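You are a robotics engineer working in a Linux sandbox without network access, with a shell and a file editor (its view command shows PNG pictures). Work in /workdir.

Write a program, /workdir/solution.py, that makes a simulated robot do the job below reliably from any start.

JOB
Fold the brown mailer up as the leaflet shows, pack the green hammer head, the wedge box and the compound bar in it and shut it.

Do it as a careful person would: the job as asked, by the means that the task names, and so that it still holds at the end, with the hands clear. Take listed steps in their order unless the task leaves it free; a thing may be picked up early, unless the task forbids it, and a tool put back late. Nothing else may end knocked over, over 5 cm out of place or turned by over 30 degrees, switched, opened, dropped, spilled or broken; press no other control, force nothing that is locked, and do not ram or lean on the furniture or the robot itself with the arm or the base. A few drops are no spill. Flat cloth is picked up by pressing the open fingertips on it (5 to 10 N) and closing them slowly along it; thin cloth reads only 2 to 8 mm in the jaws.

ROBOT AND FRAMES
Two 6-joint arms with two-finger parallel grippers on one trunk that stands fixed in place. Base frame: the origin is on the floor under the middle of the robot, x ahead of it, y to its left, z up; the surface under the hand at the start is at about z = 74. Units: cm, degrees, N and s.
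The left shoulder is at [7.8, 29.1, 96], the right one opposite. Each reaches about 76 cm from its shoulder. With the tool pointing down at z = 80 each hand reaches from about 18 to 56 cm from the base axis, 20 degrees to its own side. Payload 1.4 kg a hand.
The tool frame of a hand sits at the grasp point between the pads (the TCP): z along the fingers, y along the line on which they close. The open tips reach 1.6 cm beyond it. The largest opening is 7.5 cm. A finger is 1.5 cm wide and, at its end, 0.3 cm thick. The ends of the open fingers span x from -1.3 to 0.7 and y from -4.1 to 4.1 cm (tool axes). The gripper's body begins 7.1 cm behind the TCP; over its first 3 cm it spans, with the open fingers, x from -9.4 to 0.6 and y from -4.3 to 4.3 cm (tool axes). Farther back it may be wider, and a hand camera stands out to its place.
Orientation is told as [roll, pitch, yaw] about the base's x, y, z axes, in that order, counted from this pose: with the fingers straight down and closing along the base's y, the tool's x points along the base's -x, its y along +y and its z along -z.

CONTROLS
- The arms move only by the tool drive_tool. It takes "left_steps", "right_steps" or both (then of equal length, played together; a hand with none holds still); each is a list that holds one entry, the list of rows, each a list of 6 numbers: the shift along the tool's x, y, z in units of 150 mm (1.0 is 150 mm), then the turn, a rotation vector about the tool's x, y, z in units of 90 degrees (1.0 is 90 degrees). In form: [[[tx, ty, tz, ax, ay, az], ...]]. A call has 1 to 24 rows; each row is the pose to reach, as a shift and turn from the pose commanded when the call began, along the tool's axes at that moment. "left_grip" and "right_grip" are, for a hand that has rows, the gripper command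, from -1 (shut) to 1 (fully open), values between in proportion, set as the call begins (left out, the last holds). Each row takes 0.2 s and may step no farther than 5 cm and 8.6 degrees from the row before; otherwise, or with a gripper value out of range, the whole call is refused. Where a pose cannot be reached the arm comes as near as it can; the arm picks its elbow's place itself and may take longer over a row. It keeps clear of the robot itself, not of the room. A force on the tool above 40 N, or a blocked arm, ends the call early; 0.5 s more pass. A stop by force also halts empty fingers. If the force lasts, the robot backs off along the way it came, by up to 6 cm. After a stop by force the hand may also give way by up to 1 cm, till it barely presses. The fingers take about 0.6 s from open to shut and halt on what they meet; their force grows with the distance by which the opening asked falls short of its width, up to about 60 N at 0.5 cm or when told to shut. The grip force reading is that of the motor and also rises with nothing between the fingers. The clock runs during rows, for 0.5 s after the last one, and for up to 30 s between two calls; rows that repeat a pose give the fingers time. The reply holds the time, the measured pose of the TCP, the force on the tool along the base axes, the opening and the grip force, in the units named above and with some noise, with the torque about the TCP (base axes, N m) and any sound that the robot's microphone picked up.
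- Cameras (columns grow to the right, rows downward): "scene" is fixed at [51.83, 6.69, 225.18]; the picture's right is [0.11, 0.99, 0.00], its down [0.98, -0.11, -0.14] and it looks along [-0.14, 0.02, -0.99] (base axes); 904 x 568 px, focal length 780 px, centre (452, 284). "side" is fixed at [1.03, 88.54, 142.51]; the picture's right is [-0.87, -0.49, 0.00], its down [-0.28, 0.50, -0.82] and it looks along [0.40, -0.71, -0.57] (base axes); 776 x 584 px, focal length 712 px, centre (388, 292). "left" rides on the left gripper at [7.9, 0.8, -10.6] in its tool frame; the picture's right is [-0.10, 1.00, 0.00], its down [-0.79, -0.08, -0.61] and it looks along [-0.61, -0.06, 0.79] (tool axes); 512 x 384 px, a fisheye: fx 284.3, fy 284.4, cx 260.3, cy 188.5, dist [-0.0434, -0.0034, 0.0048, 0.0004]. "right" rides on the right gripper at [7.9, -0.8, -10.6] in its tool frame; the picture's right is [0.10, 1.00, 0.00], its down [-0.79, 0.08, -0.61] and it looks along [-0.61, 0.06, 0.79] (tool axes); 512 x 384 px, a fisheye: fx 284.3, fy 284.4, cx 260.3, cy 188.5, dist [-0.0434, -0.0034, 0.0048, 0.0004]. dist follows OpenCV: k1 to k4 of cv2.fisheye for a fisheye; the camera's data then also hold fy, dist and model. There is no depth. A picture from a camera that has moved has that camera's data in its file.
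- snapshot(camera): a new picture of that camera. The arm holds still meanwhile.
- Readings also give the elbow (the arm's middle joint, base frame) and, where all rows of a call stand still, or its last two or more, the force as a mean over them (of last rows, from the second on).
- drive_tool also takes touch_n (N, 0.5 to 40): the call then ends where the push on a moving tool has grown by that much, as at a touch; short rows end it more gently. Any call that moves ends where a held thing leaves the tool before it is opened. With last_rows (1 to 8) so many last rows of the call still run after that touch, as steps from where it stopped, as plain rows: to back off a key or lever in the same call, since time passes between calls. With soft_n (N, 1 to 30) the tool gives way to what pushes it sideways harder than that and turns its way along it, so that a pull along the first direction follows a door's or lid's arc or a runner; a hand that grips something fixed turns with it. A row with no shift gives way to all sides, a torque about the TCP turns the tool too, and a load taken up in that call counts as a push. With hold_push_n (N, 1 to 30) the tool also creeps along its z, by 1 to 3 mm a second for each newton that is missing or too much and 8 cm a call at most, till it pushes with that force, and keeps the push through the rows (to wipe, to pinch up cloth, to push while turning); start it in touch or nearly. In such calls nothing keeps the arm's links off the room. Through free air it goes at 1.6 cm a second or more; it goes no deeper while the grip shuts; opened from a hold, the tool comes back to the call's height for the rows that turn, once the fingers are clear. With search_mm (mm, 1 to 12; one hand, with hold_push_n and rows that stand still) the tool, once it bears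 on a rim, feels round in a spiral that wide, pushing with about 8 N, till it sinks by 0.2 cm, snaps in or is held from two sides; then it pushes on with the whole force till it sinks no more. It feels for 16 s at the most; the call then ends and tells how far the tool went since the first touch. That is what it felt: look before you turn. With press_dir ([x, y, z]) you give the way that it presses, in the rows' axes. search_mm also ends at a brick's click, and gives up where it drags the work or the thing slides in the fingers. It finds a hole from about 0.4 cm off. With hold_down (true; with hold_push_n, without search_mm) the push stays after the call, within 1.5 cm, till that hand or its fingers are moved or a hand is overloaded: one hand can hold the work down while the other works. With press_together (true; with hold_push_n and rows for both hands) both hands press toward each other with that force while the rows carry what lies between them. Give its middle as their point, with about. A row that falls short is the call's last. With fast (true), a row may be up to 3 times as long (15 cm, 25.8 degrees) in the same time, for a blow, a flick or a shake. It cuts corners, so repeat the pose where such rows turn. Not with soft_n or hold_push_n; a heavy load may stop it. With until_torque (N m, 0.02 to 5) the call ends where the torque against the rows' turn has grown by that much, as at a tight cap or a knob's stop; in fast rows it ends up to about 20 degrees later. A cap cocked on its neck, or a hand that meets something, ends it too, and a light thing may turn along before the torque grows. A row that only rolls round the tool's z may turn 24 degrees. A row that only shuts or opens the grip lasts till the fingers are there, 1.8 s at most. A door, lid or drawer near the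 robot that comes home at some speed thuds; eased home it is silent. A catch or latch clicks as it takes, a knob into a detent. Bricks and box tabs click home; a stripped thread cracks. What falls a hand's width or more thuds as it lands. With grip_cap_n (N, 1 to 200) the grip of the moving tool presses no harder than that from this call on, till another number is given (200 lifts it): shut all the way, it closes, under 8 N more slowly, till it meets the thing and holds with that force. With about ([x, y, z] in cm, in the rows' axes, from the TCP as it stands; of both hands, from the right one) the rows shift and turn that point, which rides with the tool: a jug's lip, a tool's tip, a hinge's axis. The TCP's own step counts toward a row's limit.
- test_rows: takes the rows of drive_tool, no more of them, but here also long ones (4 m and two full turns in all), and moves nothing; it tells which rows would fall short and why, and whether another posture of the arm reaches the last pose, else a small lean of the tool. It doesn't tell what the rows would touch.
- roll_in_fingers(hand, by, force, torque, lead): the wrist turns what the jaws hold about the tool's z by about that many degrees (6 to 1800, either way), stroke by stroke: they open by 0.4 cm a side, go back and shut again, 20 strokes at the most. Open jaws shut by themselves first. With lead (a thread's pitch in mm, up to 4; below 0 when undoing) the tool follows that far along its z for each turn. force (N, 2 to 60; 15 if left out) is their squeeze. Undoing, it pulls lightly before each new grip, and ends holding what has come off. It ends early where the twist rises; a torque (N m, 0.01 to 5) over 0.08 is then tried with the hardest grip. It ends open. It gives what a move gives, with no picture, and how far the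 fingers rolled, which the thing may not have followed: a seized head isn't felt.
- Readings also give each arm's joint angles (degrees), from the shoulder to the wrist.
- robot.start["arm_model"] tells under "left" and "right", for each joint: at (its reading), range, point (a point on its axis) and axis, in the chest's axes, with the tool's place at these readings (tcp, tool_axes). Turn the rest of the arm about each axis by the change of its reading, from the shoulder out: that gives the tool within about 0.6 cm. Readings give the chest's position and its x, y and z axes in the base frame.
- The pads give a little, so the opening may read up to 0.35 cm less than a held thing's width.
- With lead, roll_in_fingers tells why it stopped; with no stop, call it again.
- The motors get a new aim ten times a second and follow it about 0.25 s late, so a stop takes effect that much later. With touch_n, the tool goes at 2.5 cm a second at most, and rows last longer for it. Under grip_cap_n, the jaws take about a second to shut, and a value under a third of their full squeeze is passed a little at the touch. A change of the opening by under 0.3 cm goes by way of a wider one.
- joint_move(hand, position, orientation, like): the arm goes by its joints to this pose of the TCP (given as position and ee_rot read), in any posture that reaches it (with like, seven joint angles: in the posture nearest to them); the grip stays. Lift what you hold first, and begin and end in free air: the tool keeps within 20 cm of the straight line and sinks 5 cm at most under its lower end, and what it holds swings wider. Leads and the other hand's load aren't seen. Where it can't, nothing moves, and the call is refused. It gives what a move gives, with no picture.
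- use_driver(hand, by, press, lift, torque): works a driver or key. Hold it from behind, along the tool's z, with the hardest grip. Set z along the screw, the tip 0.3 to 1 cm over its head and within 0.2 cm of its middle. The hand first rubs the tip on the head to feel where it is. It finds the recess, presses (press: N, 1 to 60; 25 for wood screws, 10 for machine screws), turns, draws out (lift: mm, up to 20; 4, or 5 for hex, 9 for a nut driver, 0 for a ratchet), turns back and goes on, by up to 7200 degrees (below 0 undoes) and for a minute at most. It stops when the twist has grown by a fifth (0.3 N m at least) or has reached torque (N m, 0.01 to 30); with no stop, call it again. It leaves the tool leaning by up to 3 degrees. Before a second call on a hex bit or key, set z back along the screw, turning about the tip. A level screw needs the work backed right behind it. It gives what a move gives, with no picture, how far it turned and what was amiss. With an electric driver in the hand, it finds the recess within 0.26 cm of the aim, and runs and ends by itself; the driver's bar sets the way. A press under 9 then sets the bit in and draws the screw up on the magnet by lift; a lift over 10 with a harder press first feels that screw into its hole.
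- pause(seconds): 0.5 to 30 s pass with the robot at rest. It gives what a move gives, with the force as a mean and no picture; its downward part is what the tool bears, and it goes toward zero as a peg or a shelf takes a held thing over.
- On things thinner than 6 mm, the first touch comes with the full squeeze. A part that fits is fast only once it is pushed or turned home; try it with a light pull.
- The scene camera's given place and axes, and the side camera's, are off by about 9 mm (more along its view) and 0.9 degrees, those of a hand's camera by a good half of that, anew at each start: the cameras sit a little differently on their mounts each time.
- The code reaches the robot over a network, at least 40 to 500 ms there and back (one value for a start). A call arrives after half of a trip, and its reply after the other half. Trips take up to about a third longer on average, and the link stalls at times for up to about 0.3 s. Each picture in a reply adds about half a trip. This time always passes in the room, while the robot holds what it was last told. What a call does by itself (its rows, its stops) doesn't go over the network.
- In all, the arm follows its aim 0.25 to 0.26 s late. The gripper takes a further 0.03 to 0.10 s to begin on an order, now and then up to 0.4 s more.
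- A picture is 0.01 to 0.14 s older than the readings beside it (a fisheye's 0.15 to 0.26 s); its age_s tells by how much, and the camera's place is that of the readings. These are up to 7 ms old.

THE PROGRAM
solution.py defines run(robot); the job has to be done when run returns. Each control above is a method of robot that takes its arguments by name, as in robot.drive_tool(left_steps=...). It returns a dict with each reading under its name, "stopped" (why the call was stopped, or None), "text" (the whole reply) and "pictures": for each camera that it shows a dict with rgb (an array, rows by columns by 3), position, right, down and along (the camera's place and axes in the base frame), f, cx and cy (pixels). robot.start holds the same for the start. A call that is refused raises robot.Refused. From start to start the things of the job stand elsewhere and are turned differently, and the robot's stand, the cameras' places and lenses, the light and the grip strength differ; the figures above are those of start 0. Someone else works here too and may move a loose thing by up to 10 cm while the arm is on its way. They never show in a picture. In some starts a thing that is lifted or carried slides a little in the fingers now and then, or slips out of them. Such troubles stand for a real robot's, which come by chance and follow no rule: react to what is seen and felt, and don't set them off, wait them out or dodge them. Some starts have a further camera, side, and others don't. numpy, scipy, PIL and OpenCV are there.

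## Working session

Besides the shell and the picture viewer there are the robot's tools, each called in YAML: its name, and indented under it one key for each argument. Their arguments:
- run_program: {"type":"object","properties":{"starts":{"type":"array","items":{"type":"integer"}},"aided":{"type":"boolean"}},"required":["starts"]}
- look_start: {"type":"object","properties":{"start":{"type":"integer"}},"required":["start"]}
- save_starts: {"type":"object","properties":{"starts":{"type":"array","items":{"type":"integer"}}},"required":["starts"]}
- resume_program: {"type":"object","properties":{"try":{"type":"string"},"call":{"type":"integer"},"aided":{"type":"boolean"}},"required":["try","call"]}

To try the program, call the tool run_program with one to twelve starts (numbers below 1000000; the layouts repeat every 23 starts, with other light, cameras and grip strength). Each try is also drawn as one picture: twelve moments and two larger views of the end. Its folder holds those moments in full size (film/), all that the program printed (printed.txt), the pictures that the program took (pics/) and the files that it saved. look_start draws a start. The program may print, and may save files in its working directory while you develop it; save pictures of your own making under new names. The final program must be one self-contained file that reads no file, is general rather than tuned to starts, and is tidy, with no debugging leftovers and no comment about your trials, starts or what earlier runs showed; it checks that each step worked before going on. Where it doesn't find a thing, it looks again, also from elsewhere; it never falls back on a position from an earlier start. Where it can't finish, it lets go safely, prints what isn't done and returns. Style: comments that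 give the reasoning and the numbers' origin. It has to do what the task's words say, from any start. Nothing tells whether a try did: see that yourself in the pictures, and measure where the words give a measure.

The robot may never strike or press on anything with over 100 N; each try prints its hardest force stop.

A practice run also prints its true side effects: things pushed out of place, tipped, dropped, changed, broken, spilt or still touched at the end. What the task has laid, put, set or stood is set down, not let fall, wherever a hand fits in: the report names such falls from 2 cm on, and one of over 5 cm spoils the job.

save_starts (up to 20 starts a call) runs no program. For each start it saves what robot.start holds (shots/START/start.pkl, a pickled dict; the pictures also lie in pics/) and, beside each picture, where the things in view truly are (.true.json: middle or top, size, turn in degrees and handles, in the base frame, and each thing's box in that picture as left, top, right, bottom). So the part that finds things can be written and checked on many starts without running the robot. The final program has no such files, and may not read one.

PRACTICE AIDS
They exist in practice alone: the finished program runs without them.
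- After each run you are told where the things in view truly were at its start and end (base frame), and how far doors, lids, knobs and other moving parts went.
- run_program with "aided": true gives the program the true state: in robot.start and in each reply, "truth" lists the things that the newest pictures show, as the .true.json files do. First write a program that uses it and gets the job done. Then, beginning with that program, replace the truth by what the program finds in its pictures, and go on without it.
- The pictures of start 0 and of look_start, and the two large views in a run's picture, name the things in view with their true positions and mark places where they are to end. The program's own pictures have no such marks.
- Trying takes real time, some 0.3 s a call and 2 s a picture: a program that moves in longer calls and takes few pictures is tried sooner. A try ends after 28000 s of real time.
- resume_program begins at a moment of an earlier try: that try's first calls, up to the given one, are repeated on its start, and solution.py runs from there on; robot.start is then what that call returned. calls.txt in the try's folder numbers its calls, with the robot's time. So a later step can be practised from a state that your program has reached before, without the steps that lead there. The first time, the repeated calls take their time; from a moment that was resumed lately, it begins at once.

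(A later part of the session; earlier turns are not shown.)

```bash
cd /workdir; cat new/a_kin.py new/b_body.py new/c_arm.py
```

```text
import re
from collections import namedtuple
from contextlib import suppress
from functools import cached_property
from itertools import product

import cv2
import numpy as np
from numpy.linalg import norm
from scipy import ndimage
from scipy.spatial.distance import cdist
from scipy.spatial.transform import Rotation

U, V, UP = np.eye(3)
ZERO = np.zeros(3)
RAD = np.pi / 180
TABLE = 74.0
OTHER = {"left": "right", "right": "left"}
DOWN = np.diag([-1.0, 1.0, -1.0])
SIGN = {"left": 1.0, "right": -1.0}
FOOT = {hand: np.array([6, 30 * s, 91.9]) for hand, s in SIGN.items()}
Q_LOW = np.array([-148.0, -88, 2, -88, 2, -118])
Q_HIGH = np.array([173.0, 118, 175, 88, 178, 118])
Q_HOME = np.array([0.0, 0, 90, 0, 90, 0])


def vec(*parts):
    return np.array(parts, float)


def unit(v):
    return v / norm(v)


def sin(degrees):
    return np.sin(degrees * RAD)


def cos(degrees):
    return np.cos(degrees * RAD)


def wrap(degrees):
    return (degrees + 180) % 360 - 180


def heading(v):
    return np.degrees(np.arctan2(v[1], v[0]))


def spin(rotation):
    return cv2.Rodrigues(np.asarray(rotation, float) * RAD)[0]


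def turn(axis, degrees):
    return spin(np.multiply(axis, degrees))


def rotvec(R):
    return Rotation.from_matrix(R).as_rotvec(degrees=True)


def midway(a, b, t):
    return a[0] + t * (b[0] - a[0]), spin(rotvec(b[1] @ a[1].T) * t) @ a[1]


def from_rpy(rpy):
    return Rotation.from_euler("xyz", rpy, degrees=True).as_matrix() @ DOWN


def to_rpy(R):
    return Rotation.from_matrix(R @ DOWN).as_euler("xyz", degrees=True)


def stages(first, last, step):
    return np.linspace(first, last, int(abs(last - first) / step + 0.99) + 1)[1:]


def blend(x, table):
    values = np.array(list(table.values()), float)
    return np.apply_along_axis(lambda column: np.interp(x, list(table), column), 0, values)


def grip(side=0, front=0, camera=-90, swing=0):
    return turn(UP, -swing) @ turn(U, front) @ turn(V, side) @ turn(UP, camera - 180) @ DOWN


def mirrored(hand, axes, yaw=-90):
    return turn(UP, yaw) * [-SIGN[hand], 1, 1] @ axes * [1, -SIGN[hand], 1]


def chain(hand, q):
    s = SIGN[hand]
    y = 30 * s
    points = np.array([[6, y, 91.9], [8, y, 96], [8, y, 122.4], [32.5, y, 128.4], [39.9, y, 128.4], [43.43, y, 128.4]])
    axes = np.array([[0, 0, -s], [0, 1, 0], [0, 1, 0], [0, 1, 0], [0, 0, s], [-s, 0, 0]])
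    R, t = np.eye(3), np.zeros(3)
    P, A = [], []
    for p, a, d in zip(points, axes, np.asarray(q) - Q_HOME):
        P.append(R @ p + t)
        A.append(R @ a)
        r = turn(a, d)
        t = t + R @ (p - r @ p)
        R = R @ r
    return R @ [56.53, y, 124.0] + t, R @ np.array([[0, 0, 1.0], [0, 1, 0], [-1, 0, 0]]), np.array(P), np.array(A)


def joints_for(hand, p, R):
    s = SIGN[hand]
    w = p - R @ [4.4, 0, 16.63] - [6, 30 * s, 96]
    az = np.degrees(np.arctan2(w[1], w[0]))
    M = turn([0, 0, 1], -az) @ R
    z = M[:, 2]
    swing = np.degrees(np.arcsin(np.clip(z[1], -1, 1)))
    pitch = np.degrees(np.arctan2(-z[2], z[0]))
    N = turn([0, 0, 1], -swing) @ turn([0, 1, 0], -pitch) @ M
    roll = np.degrees(np.arctan2(N[2, 1], N[1, 1]))
    r = np.hypot(w[0], w[1]) - 2 - 7.4 * np.cos(np.radians(pitch))
    h = w[2] + 7.4 * np.sin(np.radians(pitch))
    a, b, d = 26.4, np.hypot(24.5, 6), np.hypot(r, h)
    if d >= a + b or d < 2:
        return None
    q2 = 90 - np.degrees(np.arctan2(h, r) + np.arccos((a * a + d * d - b * b) / (2 * a * d)))
    q3 = 180 - np.degrees(np.arccos((a * a + b * b - d * d) / (2 * a * b)) - np.arctan2(6, 24.5))
    return np.array([-s * az, q2, q3, pitch - q2 - q3 + 90, 90 + s * swing, -s * roll])


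def margin(hand, p, R):
    q = joints_for(hand, p, R)
    if q is None:
        return -99.0
    return min((q - Q_LOW).min(), (Q_HIGH - q).min(), q[2] - 20)


def beads(first, last, radius):
    count = int(norm(np.subtract(last, first)) / max(radius, 0.8)) + 2
    return [(*centre, radius) for centre in np.linspace(first, last, count)]


FINGER = np.array([(-0.1, 0.1, 1.1, 0.5), *beads((0, 0.2, 0.3), (0, 0.4, -2), 0.6), *beads((-0.9, 0.1, 0.4), (-8.6, 0.3, -6), 0.6),
                   *beads((-0.5, 0.7, -3), (-0.5, 1.3, -6), 1.1), *beads((-1.9, 0.3, -2), (-6.5, 0.6, -6), 1.0),
                   *beads((-2.2, 0.7, -4), (-3.6, 1, -6), 1.2)])
PALM = np.array([*beads((-0.8, 3, -8.5), (-8, 3, -8.5), 1.6), *beads((-0.8, 0, -8.5), (-8, 0, -8.5), 1.6),
                 *beads((-0.8, -3, -8.5), (-8, -3, -8.5), 1.6), *beads((-4.5, 0, -12), (-4.5, 0, -15), 3.1),
                 *beads((9, 1, -12), (9, -1, -12), 1.7), *beads((0, 0, -12), (8, 0, -12), 0.7)])
LINKS = [np.array(link) for link in (
    beads((2, 0, -1), (0, 0, 2), 2.9),
    beads((5.2, 0, 4.3), (7.6, 0, 7.3), 3.6) + beads((2.1, 0, 3.9), (7.4, 0, 3.5), 2.4) + beads((0.4, -1.8, 0.5), (0.4, 1.8, 0.5), 3.6),
    beads((5, 0, 3.4), (25.2, 0, 0.3), 4.1),
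    beads((0, 0, 0), (26, 0, 0), 5.2))]


def carried(balls, p, R):
    return np.c_[p + balls[:, :3] @ R.T, balls[:, 3]]


def hand_balls(p, R, width):
    finger = FINGER + (0, width / 2, 0, 0)
    return carried(np.vstack([finger, finger * (1, -1, 1, 1), PALM]), p, R)


def arm_balls(hand, q, width):
    p, R, P, A = chain(hand, q)
    wrist = np.stack([R[:, 2], np.cross(A[4], R[:, 2]) * SIGN[hand], A[4] * SIGN[hand]], 1)
    balls = [hand_balls(p, R, width), carried(LINKS[0], P[4], wrist)]
    for link, k in zip(LINKS[1:], (3, 2, 1)):
        along = unit(P[k + 1] - P[k])
        balls.append(carried(link, P[k], np.stack([along, A[3], np.cross(along, A[3])], 1)))
    return np.vstack(balls)


def gap(balls, others):
    return (cdist(balls[:, :3], others[:, :3]) - balls[:, 3:] - others[:, 3]).min()


def trunk_gap(balls):
    upper, fore = len(LINKS[3]), len(LINKS[2])
    x, y, z, r = balls[:-upper - fore].T
    plate = np.hypot(np.maximum(x - 16, 0), np.maximum(z - 89.2, 0))
    foot = np.sqrt((x - 5) ** 2 + (abs(y) - 30) ** 2 + np.maximum(abs(z - 90) - 6, 0) ** 2) - 6
    return min((np.minimum(plate, foot) - r).min(), gap(balls[:2 * len(FINGER) + len(PALM)], balls[-upper:]) + 2)


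TIP = {"left": np.array([-0.1, 0, 1.45]), "right": np.array([-0.1, 0, 1.58])}
STIFFNESS = np.array([72, 72, 72, 13, 12, 10]) * RAD
SAG = np.array([0, 0.04, 0.04, 0.3, 0.3, 0])


def posture(hand, tip, R, width):
    return arm_balls(hand, joints_for(hand, tip - R @ TIP[hand], R), width)


def leeway(hand, tip, R):
    spare = margin(hand, tip - R @ TIP[hand], R) / 4
    return spare if spare < 0 else min(spare, trunk_gap(posture(hand, tip, R, 4)))


def sag(hand, q):
    p, R, P, A = chain(hand, q)
    masses = [(1.4, (P[1] + P[2]) / 2), (1.0, (P[2] + P[3]) / 2), (0.45, 0.2 * P[3] + 0.8 * P[4] + 5 * SIGN[hand] * A[4]),
              (0.4, P[5]), (0.7, p + R @ [-4.2, 0, -9.5])]
    torque = np.zeros(6)
    for k, (m, c) in enumerate(masses, 2):
        r = c - P[:k]
        torque[:k] += 0.0981 * m * (r[:, 0] * A[:k, 1] - r[:, 1] * A[:k, 0])
    return SAG * torque


class Trouble(Exception):
    pass


def require(condition, otherwise):
    if not condition:
        raise Trouble(otherwise)


class Arm:
    def __init__(self, hand):
        self.hand = hand
        self.fix = np.zeros(11)
        self.foot = FOOT[hand]

    def real(self, p, R):
        q = joints_for(self.hand, p, R)
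        p, R, _, _ = chain(self.hand, q + self.fix[:6] + sag(self.hand, q))
        B = spin([*self.fix[9:], 0])
        return self.foot + self.fix[6:9] + B @ (p - self.foot), B @ R

    def read(self, p, R, push=None):
        B = spin([*self.fix[9:], 0]).T
        q = joints_for(self.hand, self.foot + B @ (p - self.foot - self.fix[6:9]), B @ R)
        if q is None:
            raise Trouble(f"the {self.hand} hand does not reach {p.round(1)}")
        q = q - self.fix[:6] - sag(self.hand, q)
        if push is not None:
            p, R, P, A = chain(self.hand, q)
            q = q + (np.cross(A, p + R @ TIP[self.hand] - P) @ push[:3] + A @ push[3:]) / 100 / STIFFNESS
        inside = np.clip(q, Q_LOW + 1, Q_HIGH - 1)
        require(abs(q - inside).max() < 15, f"the {self.hand} arm's joints do not go to {q.round(0)}")
        if (q != inside).any():
            p, R = chain(self.hand, q)[:2]
            q, tip = inside, p + R @ TIP[self.hand]
            for _ in range(3):
                p, R, P, A = chain(self.hand, q)
                q[:3] += np.linalg.solve(np.cross(A, tip - P)[:3].T, tip - p - R @ TIP[self.hand]) / RAD
        return chain(self.hand, q)[:2]


Way = namedtuple("Way", "place axes wrench step", defaults=(np.zeros(6), 2.5))


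class Rig:
    jaws = dict.fromkeys(SIGN, 7.5)

    def __init__(self, robot):
        self.robot = robot
        self.last = robot.start
        self.arm = {h: Arm(h) for h in SIGN}
        self.order, self.aim, self.clicks = {}, {}, 0
        self.forget(SIGN)

    def forget(self, hands):
        for h in hands:
            self.order[h], self.aim[h] = self.reading(h), Way(*self.tip(h))

    def reading(self, h):
        return np.array(self.last[h + "_position"]), from_rpy(self.last[h + "_ee_rot"])

    def opening(self, h):
        return self.last[h + "_gripper_width"]

    def tip(self, h):
        p, R = self.arm[h].real(*self.reading(h))
        return p + R @ TIP[h], R

    def load(self, h):
        q = joints_for(h, *self.reading(h))
        p, R, P, A = chain(h, q)
        J = np.cross(A, p + R @ TIP[h] - P) / 100
        torque = (joints_for(h, *self.order[h]) - q) * STIFFNESS - A @ self.aim[h].wrench[3:] / 100
        return np.linalg.lstsq(J / STIFFNESS[:, None] ** 0.5, torque / STIFFNESS ** 0.5, rcond=None)[0]

    def balls(self, h):
        return posture(h, *self.tip(h), self.opening(h))

    def call(self, hands, control, **arguments):
        try:
            self.last = control(**arguments)
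        except self.robot.Refused as refusal:
            raise Trouble(str(refusal)) from None
        self.clicks += self.last["text"].count("click")
        if self.last["stopped"] or "out of reach" in self.last["text"]:
            self.forget(SIGN if self.last["stopped"] else hands)
            raise Trouble(self.last["stopped"] or "a pose was out of reach")

    def jump(self, h, way):
        p, R = self.arm[h].read(way.place - way.axes @ TIP[h], way.axes)
        self.call([h], self.robot.joint_move, hand=h, position=p.tolist(), orientation=to_rpy(R).tolist())
        self.order[h] = p, R
        self.aim[h] = Way(way.place, way.axes)

    def between(self, h, a, b, t):
        place, R = midway(a, b, t)
        return self.arm[h].read(place - R @ TIP[h], R, a.wrench + t * (b.wrench - a.wrench))

    def move(self, paths, width=None, rest=0, **options):
        paths = {h: [self.aim[h], *path] for h, path in paths.items()}
        poses = {h: [] for h in paths}
        for k in range(1, max(map(len, paths.values()))):
            legs = {h: (path[min(k - 1, len(path) - 1)], path[min(k, len(path) - 1)]) for h, path in paths.items()}
            n = max(1, *(int(norm(b.place - a.place) / b.step + 0.95) for a, b in legs.values()),
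                    *(int(norm((b.wrench - a.wrench)[:3]) / 6 + 0.95) for a, b in legs.values()))
            while True:
                rows = {h: [self.between(h, a, b, i / n) for i in range(1, n + 1)] for h, (a, b) in legs.items()}
                size = max(max(norm(q - p) / 4.8, norm(rotvec(R.T @ S)) / 8.4) for h in rows
                           for (p, R), (q, S) in zip([[self.order[h], *poses[h]][-1], *rows[h]], rows[h]))
                if size <= 1:
                    break
                n = int(n * size) + 1
            for h in rows:
                poses[h] += rows[h]
        for h in poses:
            poses[h] += [poses[h][-1] if poses[h] else self.order[h]] * rest
        aims = {**self.aim, **{h: path[-1] for h, path in paths.items()}}
        self.jaws = {**self.jaws, **{h: width for h in poses if width is not None}}
        self.drive(poses, {**options, **{h + "_grip": width / 3.75 - 1 for h in poses if width is not None}})
        self.aim = aims

    def drive(self, poses, options, patience=2):
        while count := max(map(len, poses.values())):
            steps = {h + "_steps": [[np.r_[S.T @ (p - q) / 15, rotvec(S.T @ R) / 90].tolist() for p, R in poses[h][:24]]]
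                     for h, (q, S) in self.order.items() if h in poses}
            both = {h: poses.get(h, [self.order[h]] * count) for h in SIGN}
            try:
                self.call(poses, self.robot.drive_tool, **steps, **options)
            except Trouble as trouble:
                jolt = re.search(r"row (\d+) \((\w+) hand\): the (force on the tool|held thing left)", str(trouble))
                if not (jolt and patience) or "held" in jolt[3] and self.jaws[jolt[2]] == 0:
                    raise
                row, patience = int(jolt[1]) - 1, patience - 1
                options.pop("grip_cap_n", None)
                poses = {h: [midway(self.order[h], rows[row], t / 5) for t in range(1, 5)] + rows[row:] for h, rows in both.items()}
            else:
                self.order.update({h: rows[:24][-1] for h, rows in poses.items()})
                poses = {h: rows[24:] for h, rows in poses.items()}
```

```bash
cd /workdir; cat new/d_card.py new/e_view.py new/f_eyes.py
```

```text
CARD = 0.28
Panel = namedtuple("Panel", "parent hinge axis outline")


def cut_blank():
    def wide(*corners):
        return [*corners, *[(-u, v) for u, v in corners[::-1]]]

    def tall(*corners):
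        return [*[(u, -v) for u, v in corners], *corners[::-1]]

    def add(name, parent, hinge, axis, outline, mirror=(1, 1)):
        outline = (np.array(outline, float) * mirror)[::mirror[0] * mirror[1]]
        panels[name] = Panel(parent, vec(*hinge, 0) * (*mirror, 1), axis * mirror[0], outline)

    panels = {}
    add("floor", None, (0, 0), U, wide((10.32, -6.15), (10.32, 6.15)))
    add("front", "floor", (0, -6.15), -U, wide((0.5, -11.85), (1.1, -12.85), (10, -12.85), (10, -6.15)))
    add("back", "floor", (0, 6.15), U, wide((10, 6.15), (10, 12.88)))
    add("lid", "back", (0, 12.88), U, wide((9.2, 12.88), (9.2, 24.86)))
    add("flap", "lid", (0, 24.86), U, wide((8.75, 24.86), (8.7, 29.2), (8.1, 30.45), (6.8, 31)))
    ear = [(10, 6.5), (15.4, 6.55), (15.75, 6.9), (15.75, 11), (13.4, 12.45), (10, 12.6)]
    for side, s in (("right", 1), ("left", -1)):
        add(side + " front ear", "front", (10, 0), -V, ear, (s, -1))
        add(side + " back ear", "back", (10, 0), -V, ear, (s, 1))
        add(side + " wall", "floor", (10.32, 0), -V, tall((10.32, 6.3), (17.02, 6.3)), (s, 1))
        add(side + " rim", side + " wall", (17.02, 0), -V, tall((17.02, 5.87), (17.7, 5.87)), (s, 1))
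        add(side + " liner", side + " rim", (17.7, 0), -V,
            tall((17.7, 5.87), (24.25, 5.6), (24.25, 4.45), (24.6, 4.3), (24.6, 2.2), (24.25, 2.05)), (s, 1))
        add(side + " wing", "lid", (9.2, 0), -V,
            [(9.2, 13.15), (10.3, 13.4), (11.45, 13.9), (13.17, 15.45), (15, 18.3), (15, 22.2), (9.2, 24.15)], (s, 1))
    return panels


def stake_edges():
    rows = []
    for k, panel in enumerate(PANELS.values()):
        for a, b in zip(panel.outline, np.roll(panel.outline, -1, 0)):
            (du, dv), count = unit(b - a), int(norm(b - a) / 0.7)
            rows += [(k, *(a + (b - a) * (i + 0.5) / count), 0, dv, -du, 0) for i in range(count)]
    rows = np.array(rows)
    return rows[:, 0].astype(int), rows[:, 1:4], rows[:, 4:]


def draw_blank():
    sheet = np.full((700, 700), 255, np.uint8)
    for k, panel in enumerate(PANELS.values()):
        cv2.fillPoly(sheet, [np.int32((panel.outline * 10 + 350) * 16)], k, shift=4)
    return sheet


PANELS = cut_blank()
NAMES = list(PANELS)
EDGE_PANEL, EDGE_POINT, EDGE_OUT = stake_edges()
SHEET = draw_blank()
FLAT = dict.fromkeys(["x", "y", "z", "roll", "pitch", "yaw", *NAMES[1:]], 0.0)


def panel_at(u, v):
    return SHEET[np.clip(v * 10 + 350.5, 0, 699).astype(int), np.clip(u * 10 + 350.5, 0, 699).astype(int)]


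def frames(box):
    R = {"floor": turn(U, box["roll"]) @ turn(V, box["pitch"]) @ turn(UP, box["yaw"])}
    t = {"floor": vec(box["x"], box["y"], box["z"] + TABLE + CARD / 2)}
    for name in NAMES[1:]:
        parent, hinge, axis, _ = PANELS[name]
        R[name] = R[parent] @ turn(axis, box[name])
        t[name] = t[parent] + (R[parent] - R[name]) @ hinge
    return np.array(list(R.values())), np.array(list(t.values()))


def posed(box, panel=EDGE_PANEL, points=EDGE_POINT):
    R, t = frames(box)
    return t[panel] + np.einsum("nij,nj->ni", R[panel], points)


def first_hit(R, t, eye, rays):
    start, way = np.einsum("kji,kj->ki", R, eye - t)[:, None], rays @ R
    far = -start[..., 2] / (way[..., 2] + 1e-9)
    u, v = (start[..., k] + far * way[..., k] for k in (0, 1))
    far[(panel_at(u, v) != np.arange(len(R))[:, None]) | (far < 0)] = np.inf
    return far.argmin(0), far.min(0)


XS, YS = np.arange(-5.0, 95), np.arange(-75.0, 76)
Match = namedtuple("Match", "panel point pixel normal offset quality outer")


class View:
    def __init__(self, name, picture, cast):
        self.name, self.cast = name, cast
        self.given = np.array(picture["position"]), np.stack([picture[k] for k in ("right", "down", "along")], 1)
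        self.place, self.axes = self.given
        self.focus = vec(picture["f"], picture.get("fy", picture["f"]))
        self.middle = vec(picture["cx"], picture["cy"])
        self.angles = np.linspace(0, 1.45, 1500)
        self.radii = np.tan(self.angles)
        if picture.get("model") == "fisheye":
            self.radii = self.angles * np.polyval([*picture["dist"][::-1], 1], self.angles ** 2)
        red, green, blue = np.log(cv2.GaussianBlur(np.float32(picture["rgb"]), (0, 0), 0.7) + 4).transpose(2, 0, 1)
        self.warm = red - blue - np.float32(cast[0])
        self.green = green - (red + blue) / 2 - np.float32(cast[1])
        self.light = (red + green) / 2
        self.card = np.clip(self.warm / 0.4 - 0.35, 0, 1) * (self.green < 0.3) * (self.light > np.log(14))
        self.clear = np.ones_like(self.card)

    def project(self, points):
        d = (points - self.place) @ self.axes
        off = np.hypot(d[..., 0], d[..., 1]) + 1e-9
        radius = np.interp(np.arctan2(off, d[..., 2]), self.angles, self.radii)
        return self.middle + self.focus * d[..., :2] * (radius / off)[..., None]

    def rays(self, pixels):
        d = (pixels - self.middle) / self.focus
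        radius = norm(d, axis=1) + 1e-9
        angle = np.interp(radius, self.radii, self.angles)
        return np.c_[d * (np.sin(angle) / radius)[:, None], np.cos(angle)] @ self.axes.T

    def ground(self, pixels, height):
        rays = self.rays(pixels)
        return self.place + rays * (TABLE + height - self.place[2]) / np.minimum(rays[:, 2:], -0.01)

    def hide(self, balls):
        ahead = (balls[:, :3] - self.place) @ self.axes[:, 2]
        far = norm(balls[:, :3] - self.place, axis=1)
        seen = (far > balls[:, 3] + 2.5) & (ahead > 0.15 * far)
        sizes = self.focus[0] * 1.1 * (balls[seen, 3] + 0.15) / far[seen] + 3
        for centre, size in zip(self.project(balls[seen, :3]), sizes):
            cv2.circle(self.clear, centre.round().astype(int).tolist(), int(size), 0, -1)

    @cached_property
    def vote(self):
        return np.where(self.card > 0.7, 1, -self.clear).astype(np.float32)

    def patches(self, centre):
        step = 0.75 * self.focus[0] / norm(centre - self.place)
        pixels = np.stack(np.meshgrid(*(np.arange(1, size - 1, step) for size in self.card.shape[::-1])), -1)
        vote = sample(self.vote, pixels)
        pixels = pixels[ndimage.binary_dilation(vote > 0, iterations=5) & (abs(vote) > 0.3)]
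        pixels = pixels[norm(np.cross(self.rays(pixels), centre + 5 * UP - self.place), axis=1) < 38]
        return self.place, self.rays(pixels), sample(self.vote, pixels) > 0, sample(self.light, pixels)

    def match(self, box, reach):
        R, t = frames(box)
        points, face = posed(box), R[EDGE_PANEL, :, 2]
        out = np.einsum("nij,nj->ni", R[EDGE_PANEL], EDGE_OUT)
        far = norm(points - self.place, axis=1)[:, None]
        across = np.cross(np.cross(out, face), (points - self.place) / far)
        broadside = norm(across, axis=1)
        across *= (np.sign((across * out).sum(1)) / (broadside + 1e-9))[:, None]
        skin = CARD / 2 * np.sign((across * face).sum(1))[:, None]
        rim, size = points + skin * face, far / self.focus[0]
        hidden = first_hit(R, t, self.place, (points - self.place) / far)[1] < far[:, 0] - 0.25
        behind, depth = first_hit(R, t, self.place, (rim + 2.5 * size * across - self.place) / far)
        outer = np.isinf(depth) & np.isinf(first_hit(R, t, self.place, rim + 5 * size * across - self.place)[1])
        inner = np.isfinite(depth) & (abs((R[behind, :, 2] * face).sum(1)) < 0.9) & (depth > far[:, 0] - 2)
        pixel = self.project(rim)
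        normal = self.project(rim + size * across) - pixel
        normal /= norm(normal, axis=1)[:, None] + 1e-9
        keep = ~hidden & (outer | inner) & (broadside > 0.3) & (abs(sample(self.vote, pixel + 3 * normal)) > 0.01)
        pixel, normal, outer = pixel[keep], normal[keep], outer[keep]

        steps = np.arange(-reach - 4, reach + 5)
        line = pixel[:, None] + steps[:, None] * normal[:, None]
        card, light, clear = (sample(image, line) for image in (self.card, self.light, self.clear))
        slope = np.where(outer[:, None], card[:, 2:-4] - card[:, 4:-2], abs(light[:, 2:-4] - light[:, 4:-2]) * 4)
        before, peak, after = slope[:, :-2], slope[:, 1:-1], slope[:, 2:]
        right = card[:, 2:-6] * np.where(outer[:, None], (1 - card[:, 7:-1]) * clear[:, 7:-1], card[:, 7:-1])
        quality = right * np.clip(peak / 0.4, 0, 1) ** 2 * (peak >= before) * (peak > after)
        best = np.arange(len(pixel)), (quality * np.exp(-(steps[4:-4] / reach) ** 2)).argmax(1)
        offset = steps[4:-4] + np.clip((after - before) / (4 * peak - 2 * before - 2 * after + 1e-6), -0.5, 0.5)
        return Match(EDGE_PANEL[keep], (EDGE_POINT + skin * UP)[keep], pixel + offset[best][:, None] * normal,
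                     normal, offset[best], quality[best], outer)

    def misfit(self, box, match):
        return ((self.project(posed(box, match.panel, match.point)) - match.pixel) * match.normal).sum(1)


def sample(image, pixels):
    return ndimage.map_coordinates(image, np.moveaxis(pixels, -1, 0)[::-1], order=1)


def grid(xs, ys, height=0):
    return np.stack(np.broadcast_arrays(xs[:, None], ys, TABLE + height), -1)


def search(vote, xs, ys, shape, radius, rim, yaws):
    step = xs[1] - xs[0]
    span, border = np.arange(-int(radius / step), int(radius / step) + 1) * step, 2 * round(rim / step) + 1
    found = []
    for yaw in yaws:
        u, v, _ = np.moveaxis(grid(span, span) @ turn(UP, yaw), -1, 0)
        inside = np.float32(shape(u, v))
        pattern = 2 * inside - cv2.dilate(inside, cv2.getStructuringElement(cv2.MORPH_ELLIPSE, (border, border)))
        score = cv2.filter2D(np.float32(vote), -1, pattern / (pattern * inside).sum(), borderType=cv2.BORDER_CONSTANT)
        i, j = np.unravel_index(score.argmax(), score.shape)
        found.append((score[i, j], xs[i], ys[j], float(yaw)))
    return max(found)


def search_blank(views, yaws):
    vote = sum(sample(view.vote, view.project(grid(XS, YS))) for view in views) / len(views)
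    score, x, y, yaw = search(vote, XS, YS, lambda u, v: panel_at(u, v) < 255, 34, 2, yaws)
    return score, {**FLAT, "x": x, "y": y, "yaw": yaw}


def search_thing(views, thing, xs, ys, free):
    def shape(u, v):
        return np.clip(np.minimum(thing.length / 2 - abs(u), thing.width / 2 - abs(v)) / 0.6 + 0.5, 0, 1)

    def layer(view, height):
        pixels = view.project(grid(xs, ys, height))
        warm, green, light, clear = (sample(image, pixels) for image in (view.warm, view.green, view.light, view.clear))
        bright = light - cv2.GaussianBlur(light * clear, (0, 0), 4 / step) / (cv2.GaussianBlur(clear, (0, 0), 4 / step) + 1e-6)
        return ndimage.grey_closing(np.float32(thing.tint(warm, green, bright)), round(1.3 / step)), clear

    votes, seen, step = 0, 0.1, xs[1] - xs[0]
    for view in views:
        vote, clear = np.minimum(layer(view, thing.foot), layer(view, thing.height))
        votes, seen = votes + clear * vote, seen + clear
    vote = votes / seen * sample(free, (grid(xs, ys) - (XS[0], YS[0], 0))[..., 1::-1])
    return search(cv2.GaussianBlur(vote, (0, 0), 1), xs, ys, shape, 6, 1, range(0, 180, 3))


def blotches(patches, box):
    R, t = frames(box)
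    total = 0
    for eye, rays, card, light in patches:
        panel, far = first_hit(R, t, eye, rays)
        both = card & np.isfinite(far)
        panel, light = panel[both], light[both]
        shade = np.bincount(panel, light, len(R)) / (np.bincount(panel, None, len(R)) + 1e-9)
        total += (card != np.isfinite(far)).sum() + 0.7 * np.minimum(((light - shade[panel]) / 0.35) ** 2, 1).sum()
    return total


def fit_panels(patches, box, expected, loose, unsure):
    def cost(trial):
        return blotches(patches, trial) + sum(min(abs(trial[k] - expected[k]) / (2 if k in unsure else 1), 25) for k in loose)

    def vary(key, values):
        nonlocal box, least
        better = False
        for trial in [{**box, key: value} for value in values]:
            if (value := cost(trial)) < least:
                box, least, better = trial, value, True
        return better

    least = cost(box)
    for scale, nudged, swept in ((2, [], []), (0.5, [], unsure), (0.7, loose, unsure), (0.25, loose, [])):
        steps = {**POSE, **dict.fromkeys(nudged, 8)}
        while any([vary(k, box[k] + vec(-scale, scale) * steps[k]) for k in steps]):
            pass
        for key in swept:
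            vary(key, np.arange(0.0, 121, 12))
    return least, box


def fit_edges(views, box, doubt, reaches=(6, 4, 3)):
    keys, scale, expected = list(doubt), np.array(list(doubt.values()), float), box
    for reach in reaches:
        matches = [view.match(box, reach) for view in views]

        def misfit(trial):
            return np.concatenate([view.misfit(trial, match) for view, match in zip(views, matches)])

        error = misfit(box)
        trust = np.concatenate([m.quality * np.where(m.outer, 1, 0.3) for m in matches])
        J = np.stack([(misfit({**box, k: box[k] + 0.01 * doubt[k]}) - error) / 0.01 for k in keys], 1)
        strain = np.array([box[k] - expected[k] for k in keys]) / scale
        change = np.zeros(len(keys))
        for width in reach * vec(0.6, 0.4, 0.3, 0.25, 0.25):
            weight = 0.2 * trust / (1 + ((error + J @ change) / width) ** 2) ** 2
            change = -np.linalg.solve(J.T * weight @ J + np.eye(len(keys)), J.T * weight @ error + strain)
        box = {**box, **{k: box[k] + d for k, d in zip(keys, change * scale)}}
    return box


Sighting = namedtuple("Sighting", "view place axes placing")
LEANS = [(0, 0, -90), (0, 30, -90), (5, 25, -160), (32, 20, -150), (55, 0, -90), (25, -15, -45),
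         (55, 0, 0), (30, 30, 0), (25, 5, 40), (0, 0, 0), (40, 10, -10)]
ARM_DOUBT = vec(2, 2, 2, 2, 2, 2, 1, 1, 1, 1, 1)
POSE = dict(x=2, y=2, yaw=4)


class Eyes(Rig):
    pincher = None

    def __init__(self, robot):
        super().__init__(robot)
        pictures = robot.start["pictures"]
        self.fixed = [name for name in pictures if name not in SIGN]
        self.mount = {name: np.zeros(6) for name in pictures}
        self.cast = dict.fromkeys(pictures, vec(-0.12, 0.01))
        self.bracket = {}
        for h in SIGN:
            (p, R), (c, C) = self.reading(h), View(h, pictures[h], self.cast[h]).given
            self.bracket[h] = R.T @ (c - p), R.T @ C
        self.sightings, self.placings = [], []
        self.box, self.unsure, self.fast = dict(FLAT), {}, dict.fromkeys(NAMES[1:], 0.0)

    @property
    def centre(self):
        return vec(self.box["x"], self.box["y"], TABLE)

    def locate(self, view):
        c, C = view.given
        if view.name in SIGN:
            offset, axes = self.bracket[view.name]
            p, R = self.arm[view.name].real(c - C @ axes.T @ offset, C @ axes.T)
            c, C = p + R @ offset, R @ axes
        view.place, view.axes = c + C @ self.mount[view.name][:3], C @ spin(self.mount[view.name][3:])

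    def shoot(self, *cameras):
        replies = {name: self.robot.snapshot(camera=name) for name in cameras}
        self.clicks += sum(reply["text"].count("click") for reply in replies.values())
        views = [View(name, reply["pictures"][name], self.cast[name]) for name, reply in replies.items()]
        for view in views:
            self.locate(view)
            view.hide(np.vstack([self.balls(h) for h in SIGN]))
        return views

    def park(self, *hands):
        for h in hands:
            way = Way(vec(34, 30 * SIGN[h], 96), mirrored(h, grip(30, 14)))
            if norm(self.aim[h].place - way.place) > 0.1:
                self.jump(h, way)

    def balance(self, view, box):
        span = np.arange(-30.0, 31)
        spots = grid(span, span, -TABLE)[panel_at(span[:, None], span) < 255]
        pixels = view.project(posed(box, np.zeros(len(spots), int), spots))
        pixels = pixels[sample(view.card * view.clear, pixels) > 0.3]
        if len(pixels) > 300:
            self.cast[view.name] = view.cast + [np.median(sample(view.warm, pixels)) - 0.65, np.median(sample(view.green, pixels)) - 0.055]

    def sight(self, view):
        box = search_blank([view], self.box["yaw"] + np.arange(-9, 10, 3))[1]
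        box = fit_edges([view], box, dict(x=3, y=3, z=2, roll=5, pitch=5, yaw=5), (16, 10, 6, 4, 3, 3) if view.name in SIGN else (6, 4, 3, 3))
        match = view.match(box, 3)
        found = match.point[(match.quality > 0.3) & (abs(match.offset) < 1.2)]
        if len(found) > 85 and np.linalg.eigvalsh(np.cov(found[:, :2].T))[0] > 36:
            R, t = (part[0] for part in frames(box))
            self.sightings.append(Sighting(view, R.T @ (view.place - t), R.T @ view.axes, len(self.placings) - 1))
            self.balance(view, box)

    def adjust(self):
        def misfit(numbers):
            fixes, mounts, placings = np.split(numbers * scale, [22, 22 + 6 * len(self.mount)])
            for h, fix in zip(SIGN, fixes.reshape(2, 11)):
                self.arm[h].fix = fix
            self.mount, self.placings = dict(zip(self.mount, mounts.reshape(-1, 6))), list(placings.reshape(-1, 3))
            errors = [numbers[:-placings.size]]
            for view, place, axes, placing in self.sightings:
                self.locate(view)
                x, y, yaw = self.placings[placing]
                place, axes = vec(x, y, TABLE + CARD / 2) + turn(UP, yaw) @ place, turn(UP, yaw) @ axes
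                lever = 14 * UP if view.name in SIGN else (vec(x, y, TABLE) - place) @ axes
                errors += [(place - view.place + (axes - view.axes) @ lever) / 0.08, cv2.Rodrigues(axes @ view.axes.T)[0].ravel() / RAD / 0.25]
            return np.concatenate(errors)

        scale = np.r_[ARM_DOUBT, ARM_DOUBT, np.repeat([0.5 if name in SIGN else 0.9 for name in self.mount], 6), np.ones(3 * len(self.placings))]
        numbers = np.concatenate([*(arm.fix for arm in self.arm.values()), *self.mount.values(), *self.placings]) / scale
        for _ in range(3):
            error = misfit(numbers)
            J = np.stack([(misfit(numbers + nudge) - error) / 0.01 for nudge in 0.01 * np.eye(len(numbers))], 1)
            weight, priors = np.ones(len(error)), len(error) - 6 * len(self.sightings)
            for _ in range(12):
                change = -np.linalg.solve(J.T * weight @ J + 1e-6 * np.eye(len(numbers)), J.T * weight @ error)
                strays = ((error + J @ change)[priors:].reshape(-1, 6) ** 2).sum(1)
                weight[priors:] = np.repeat(1 / (1 + strays / 12), 6)
            numbers = numbers + change
        misfit(numbers)
        self.box.update(zip(POSE, self.placings[-1]))
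        return strays

    def viewpoint(self, h, R):
        tips = np.array(list(product(range(24, 52, 3), SIGN[h] * np.arange(-9, 36, 3), (84, 89, 94))))
        rays = (posed(self.box)[::8] - tips[:, None]) @ R + TIP[h] - self.bracket[h][0]
        forward, aside = (np.degrees(np.arctan2(-rays[..., k], rays[..., 2])) for k in (0, 1))
        worth = ((forward > 3) & (forward < 36 + abs(aside) / 2) & (abs(aside) < 48)).mean(1) - 0.012 * tips[:, 2] - 0.002 * abs(aside.mean(1))
        other = self.balls(OTHER[h])
        for tip in tips[np.argsort(-worth)[:150]]:
            if leeway(h, tip, R) > 3:
                balls = posture(h, tip, R, self.opening(h))
                if gap(balls, other) > 4 and (balls[:, 0] + balls[:, 3]).max() < 52:
                    return Way(tip, R)

    def find_blank(self):
        self.park(*SIGN)
        views = self.shoot(*self.fixed, *SIGN)
        box = search_blank(views, range(-180, 180, 4))[1]
        self.box = fit_edges(views, box, POSE, (10, 6, 4, 3))
        return views

    def calibrate(self, leans):
        for _ in range(3):
            known = len(self.sightings)
            views = self.find_blank()
            self.placings.append([self.box[k] for k in POSE])
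            for view in views:
                self.sight(view)
            for h in SIGN:
                for lean in leans:
                    if way := self.viewpoint(h, mirrored(h, grip(*lean))):
                        with suppress(Trouble):
                            self.jump(h, way)
                            self.sight(*self.shoot(h))
                self.park(h)
            before, after = (fit_edges(some, self.box, POSE, (10, 6, 3)) for some in (views[:len(self.fixed)], self.shoot(*self.fixed)))
            if max(abs(before[k] - after[k]) for k in POSE) > 0.4:
                del self.sightings[known:]
                continue
            good = [s.view.name for s, stray in zip(self.sightings, self.adjust()) if stray < 40]
            self.note("calibrated", len(self.sightings), *map(good.count, self.mount))
            self.trusted = [name for name in self.mount if name in good]
            if min(map(good.count, SIGN)) >= 5:
                return
        raise Trouble("the hand cameras do not find the flat mailer")

    def expect(self, angles):
        self.unsure = {**{name: self.box[name] for name in angles}, **self.unsure}
        self.fast = {name: angle for name, angle in self.fast.items() if name not in angles}
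        self.box.update(angles)

    def read_box(self, views):
        patches = [view.patches(self.centre) for view in views]
        loose = [name for name in NAMES[1:] if name not in self.fast]
        unsure = [name for name in loose if name in self.unsure or name == "back"]
        starts = [{**self.box, **self.fast}, {**self.box, **self.unsure, **self.fast}][:1 + (len(self.unsure) > 1)]
        box = min((fit_panels(patches, start, self.box, loose, unsure) for start in starts), key=lambda fit: fit[0])[1]
        box = fit_edges(views, box, {"x": 0.6, "y": 0.6, "yaw": 1.5, **{name: 6 if name in unsure else 2 for name in NAMES[1:]}})
        found = np.concatenate([((m.quality > 0.2) & (abs(m.offset) < 2))[m.outer] for m in (view.match(box, 3) for view in views)])
        return found.sum() / (len(found) + 5), box

    def see(self, busy=None):
        idle = [h for h in SIGN if h not in (self.pincher, busy)]
        self.park(*idle)
        views = self.shoot(*(name for name in self.fixed if name in self.trusted), *idle)
        self.cost, box = self.read_box(views)
        if self.cost < 0.6:
            self.expect({name: self.box[name] for name in NAMES[1:] if not self.fast.get(name)})
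            for h in idle:
                self.jump(h, Way(vec(30, 22 * SIGN[h], 100), mirrored(h, grip(22, 22))))
                views += self.shoot(h)
                self.park(h)
            self.note("again", self.cost)
            self.cost, box = self.read_box(views)
        require(self.cost > 0.42, "the mailer does not look as it should")
        self.box, self.unsure = box, {}
```

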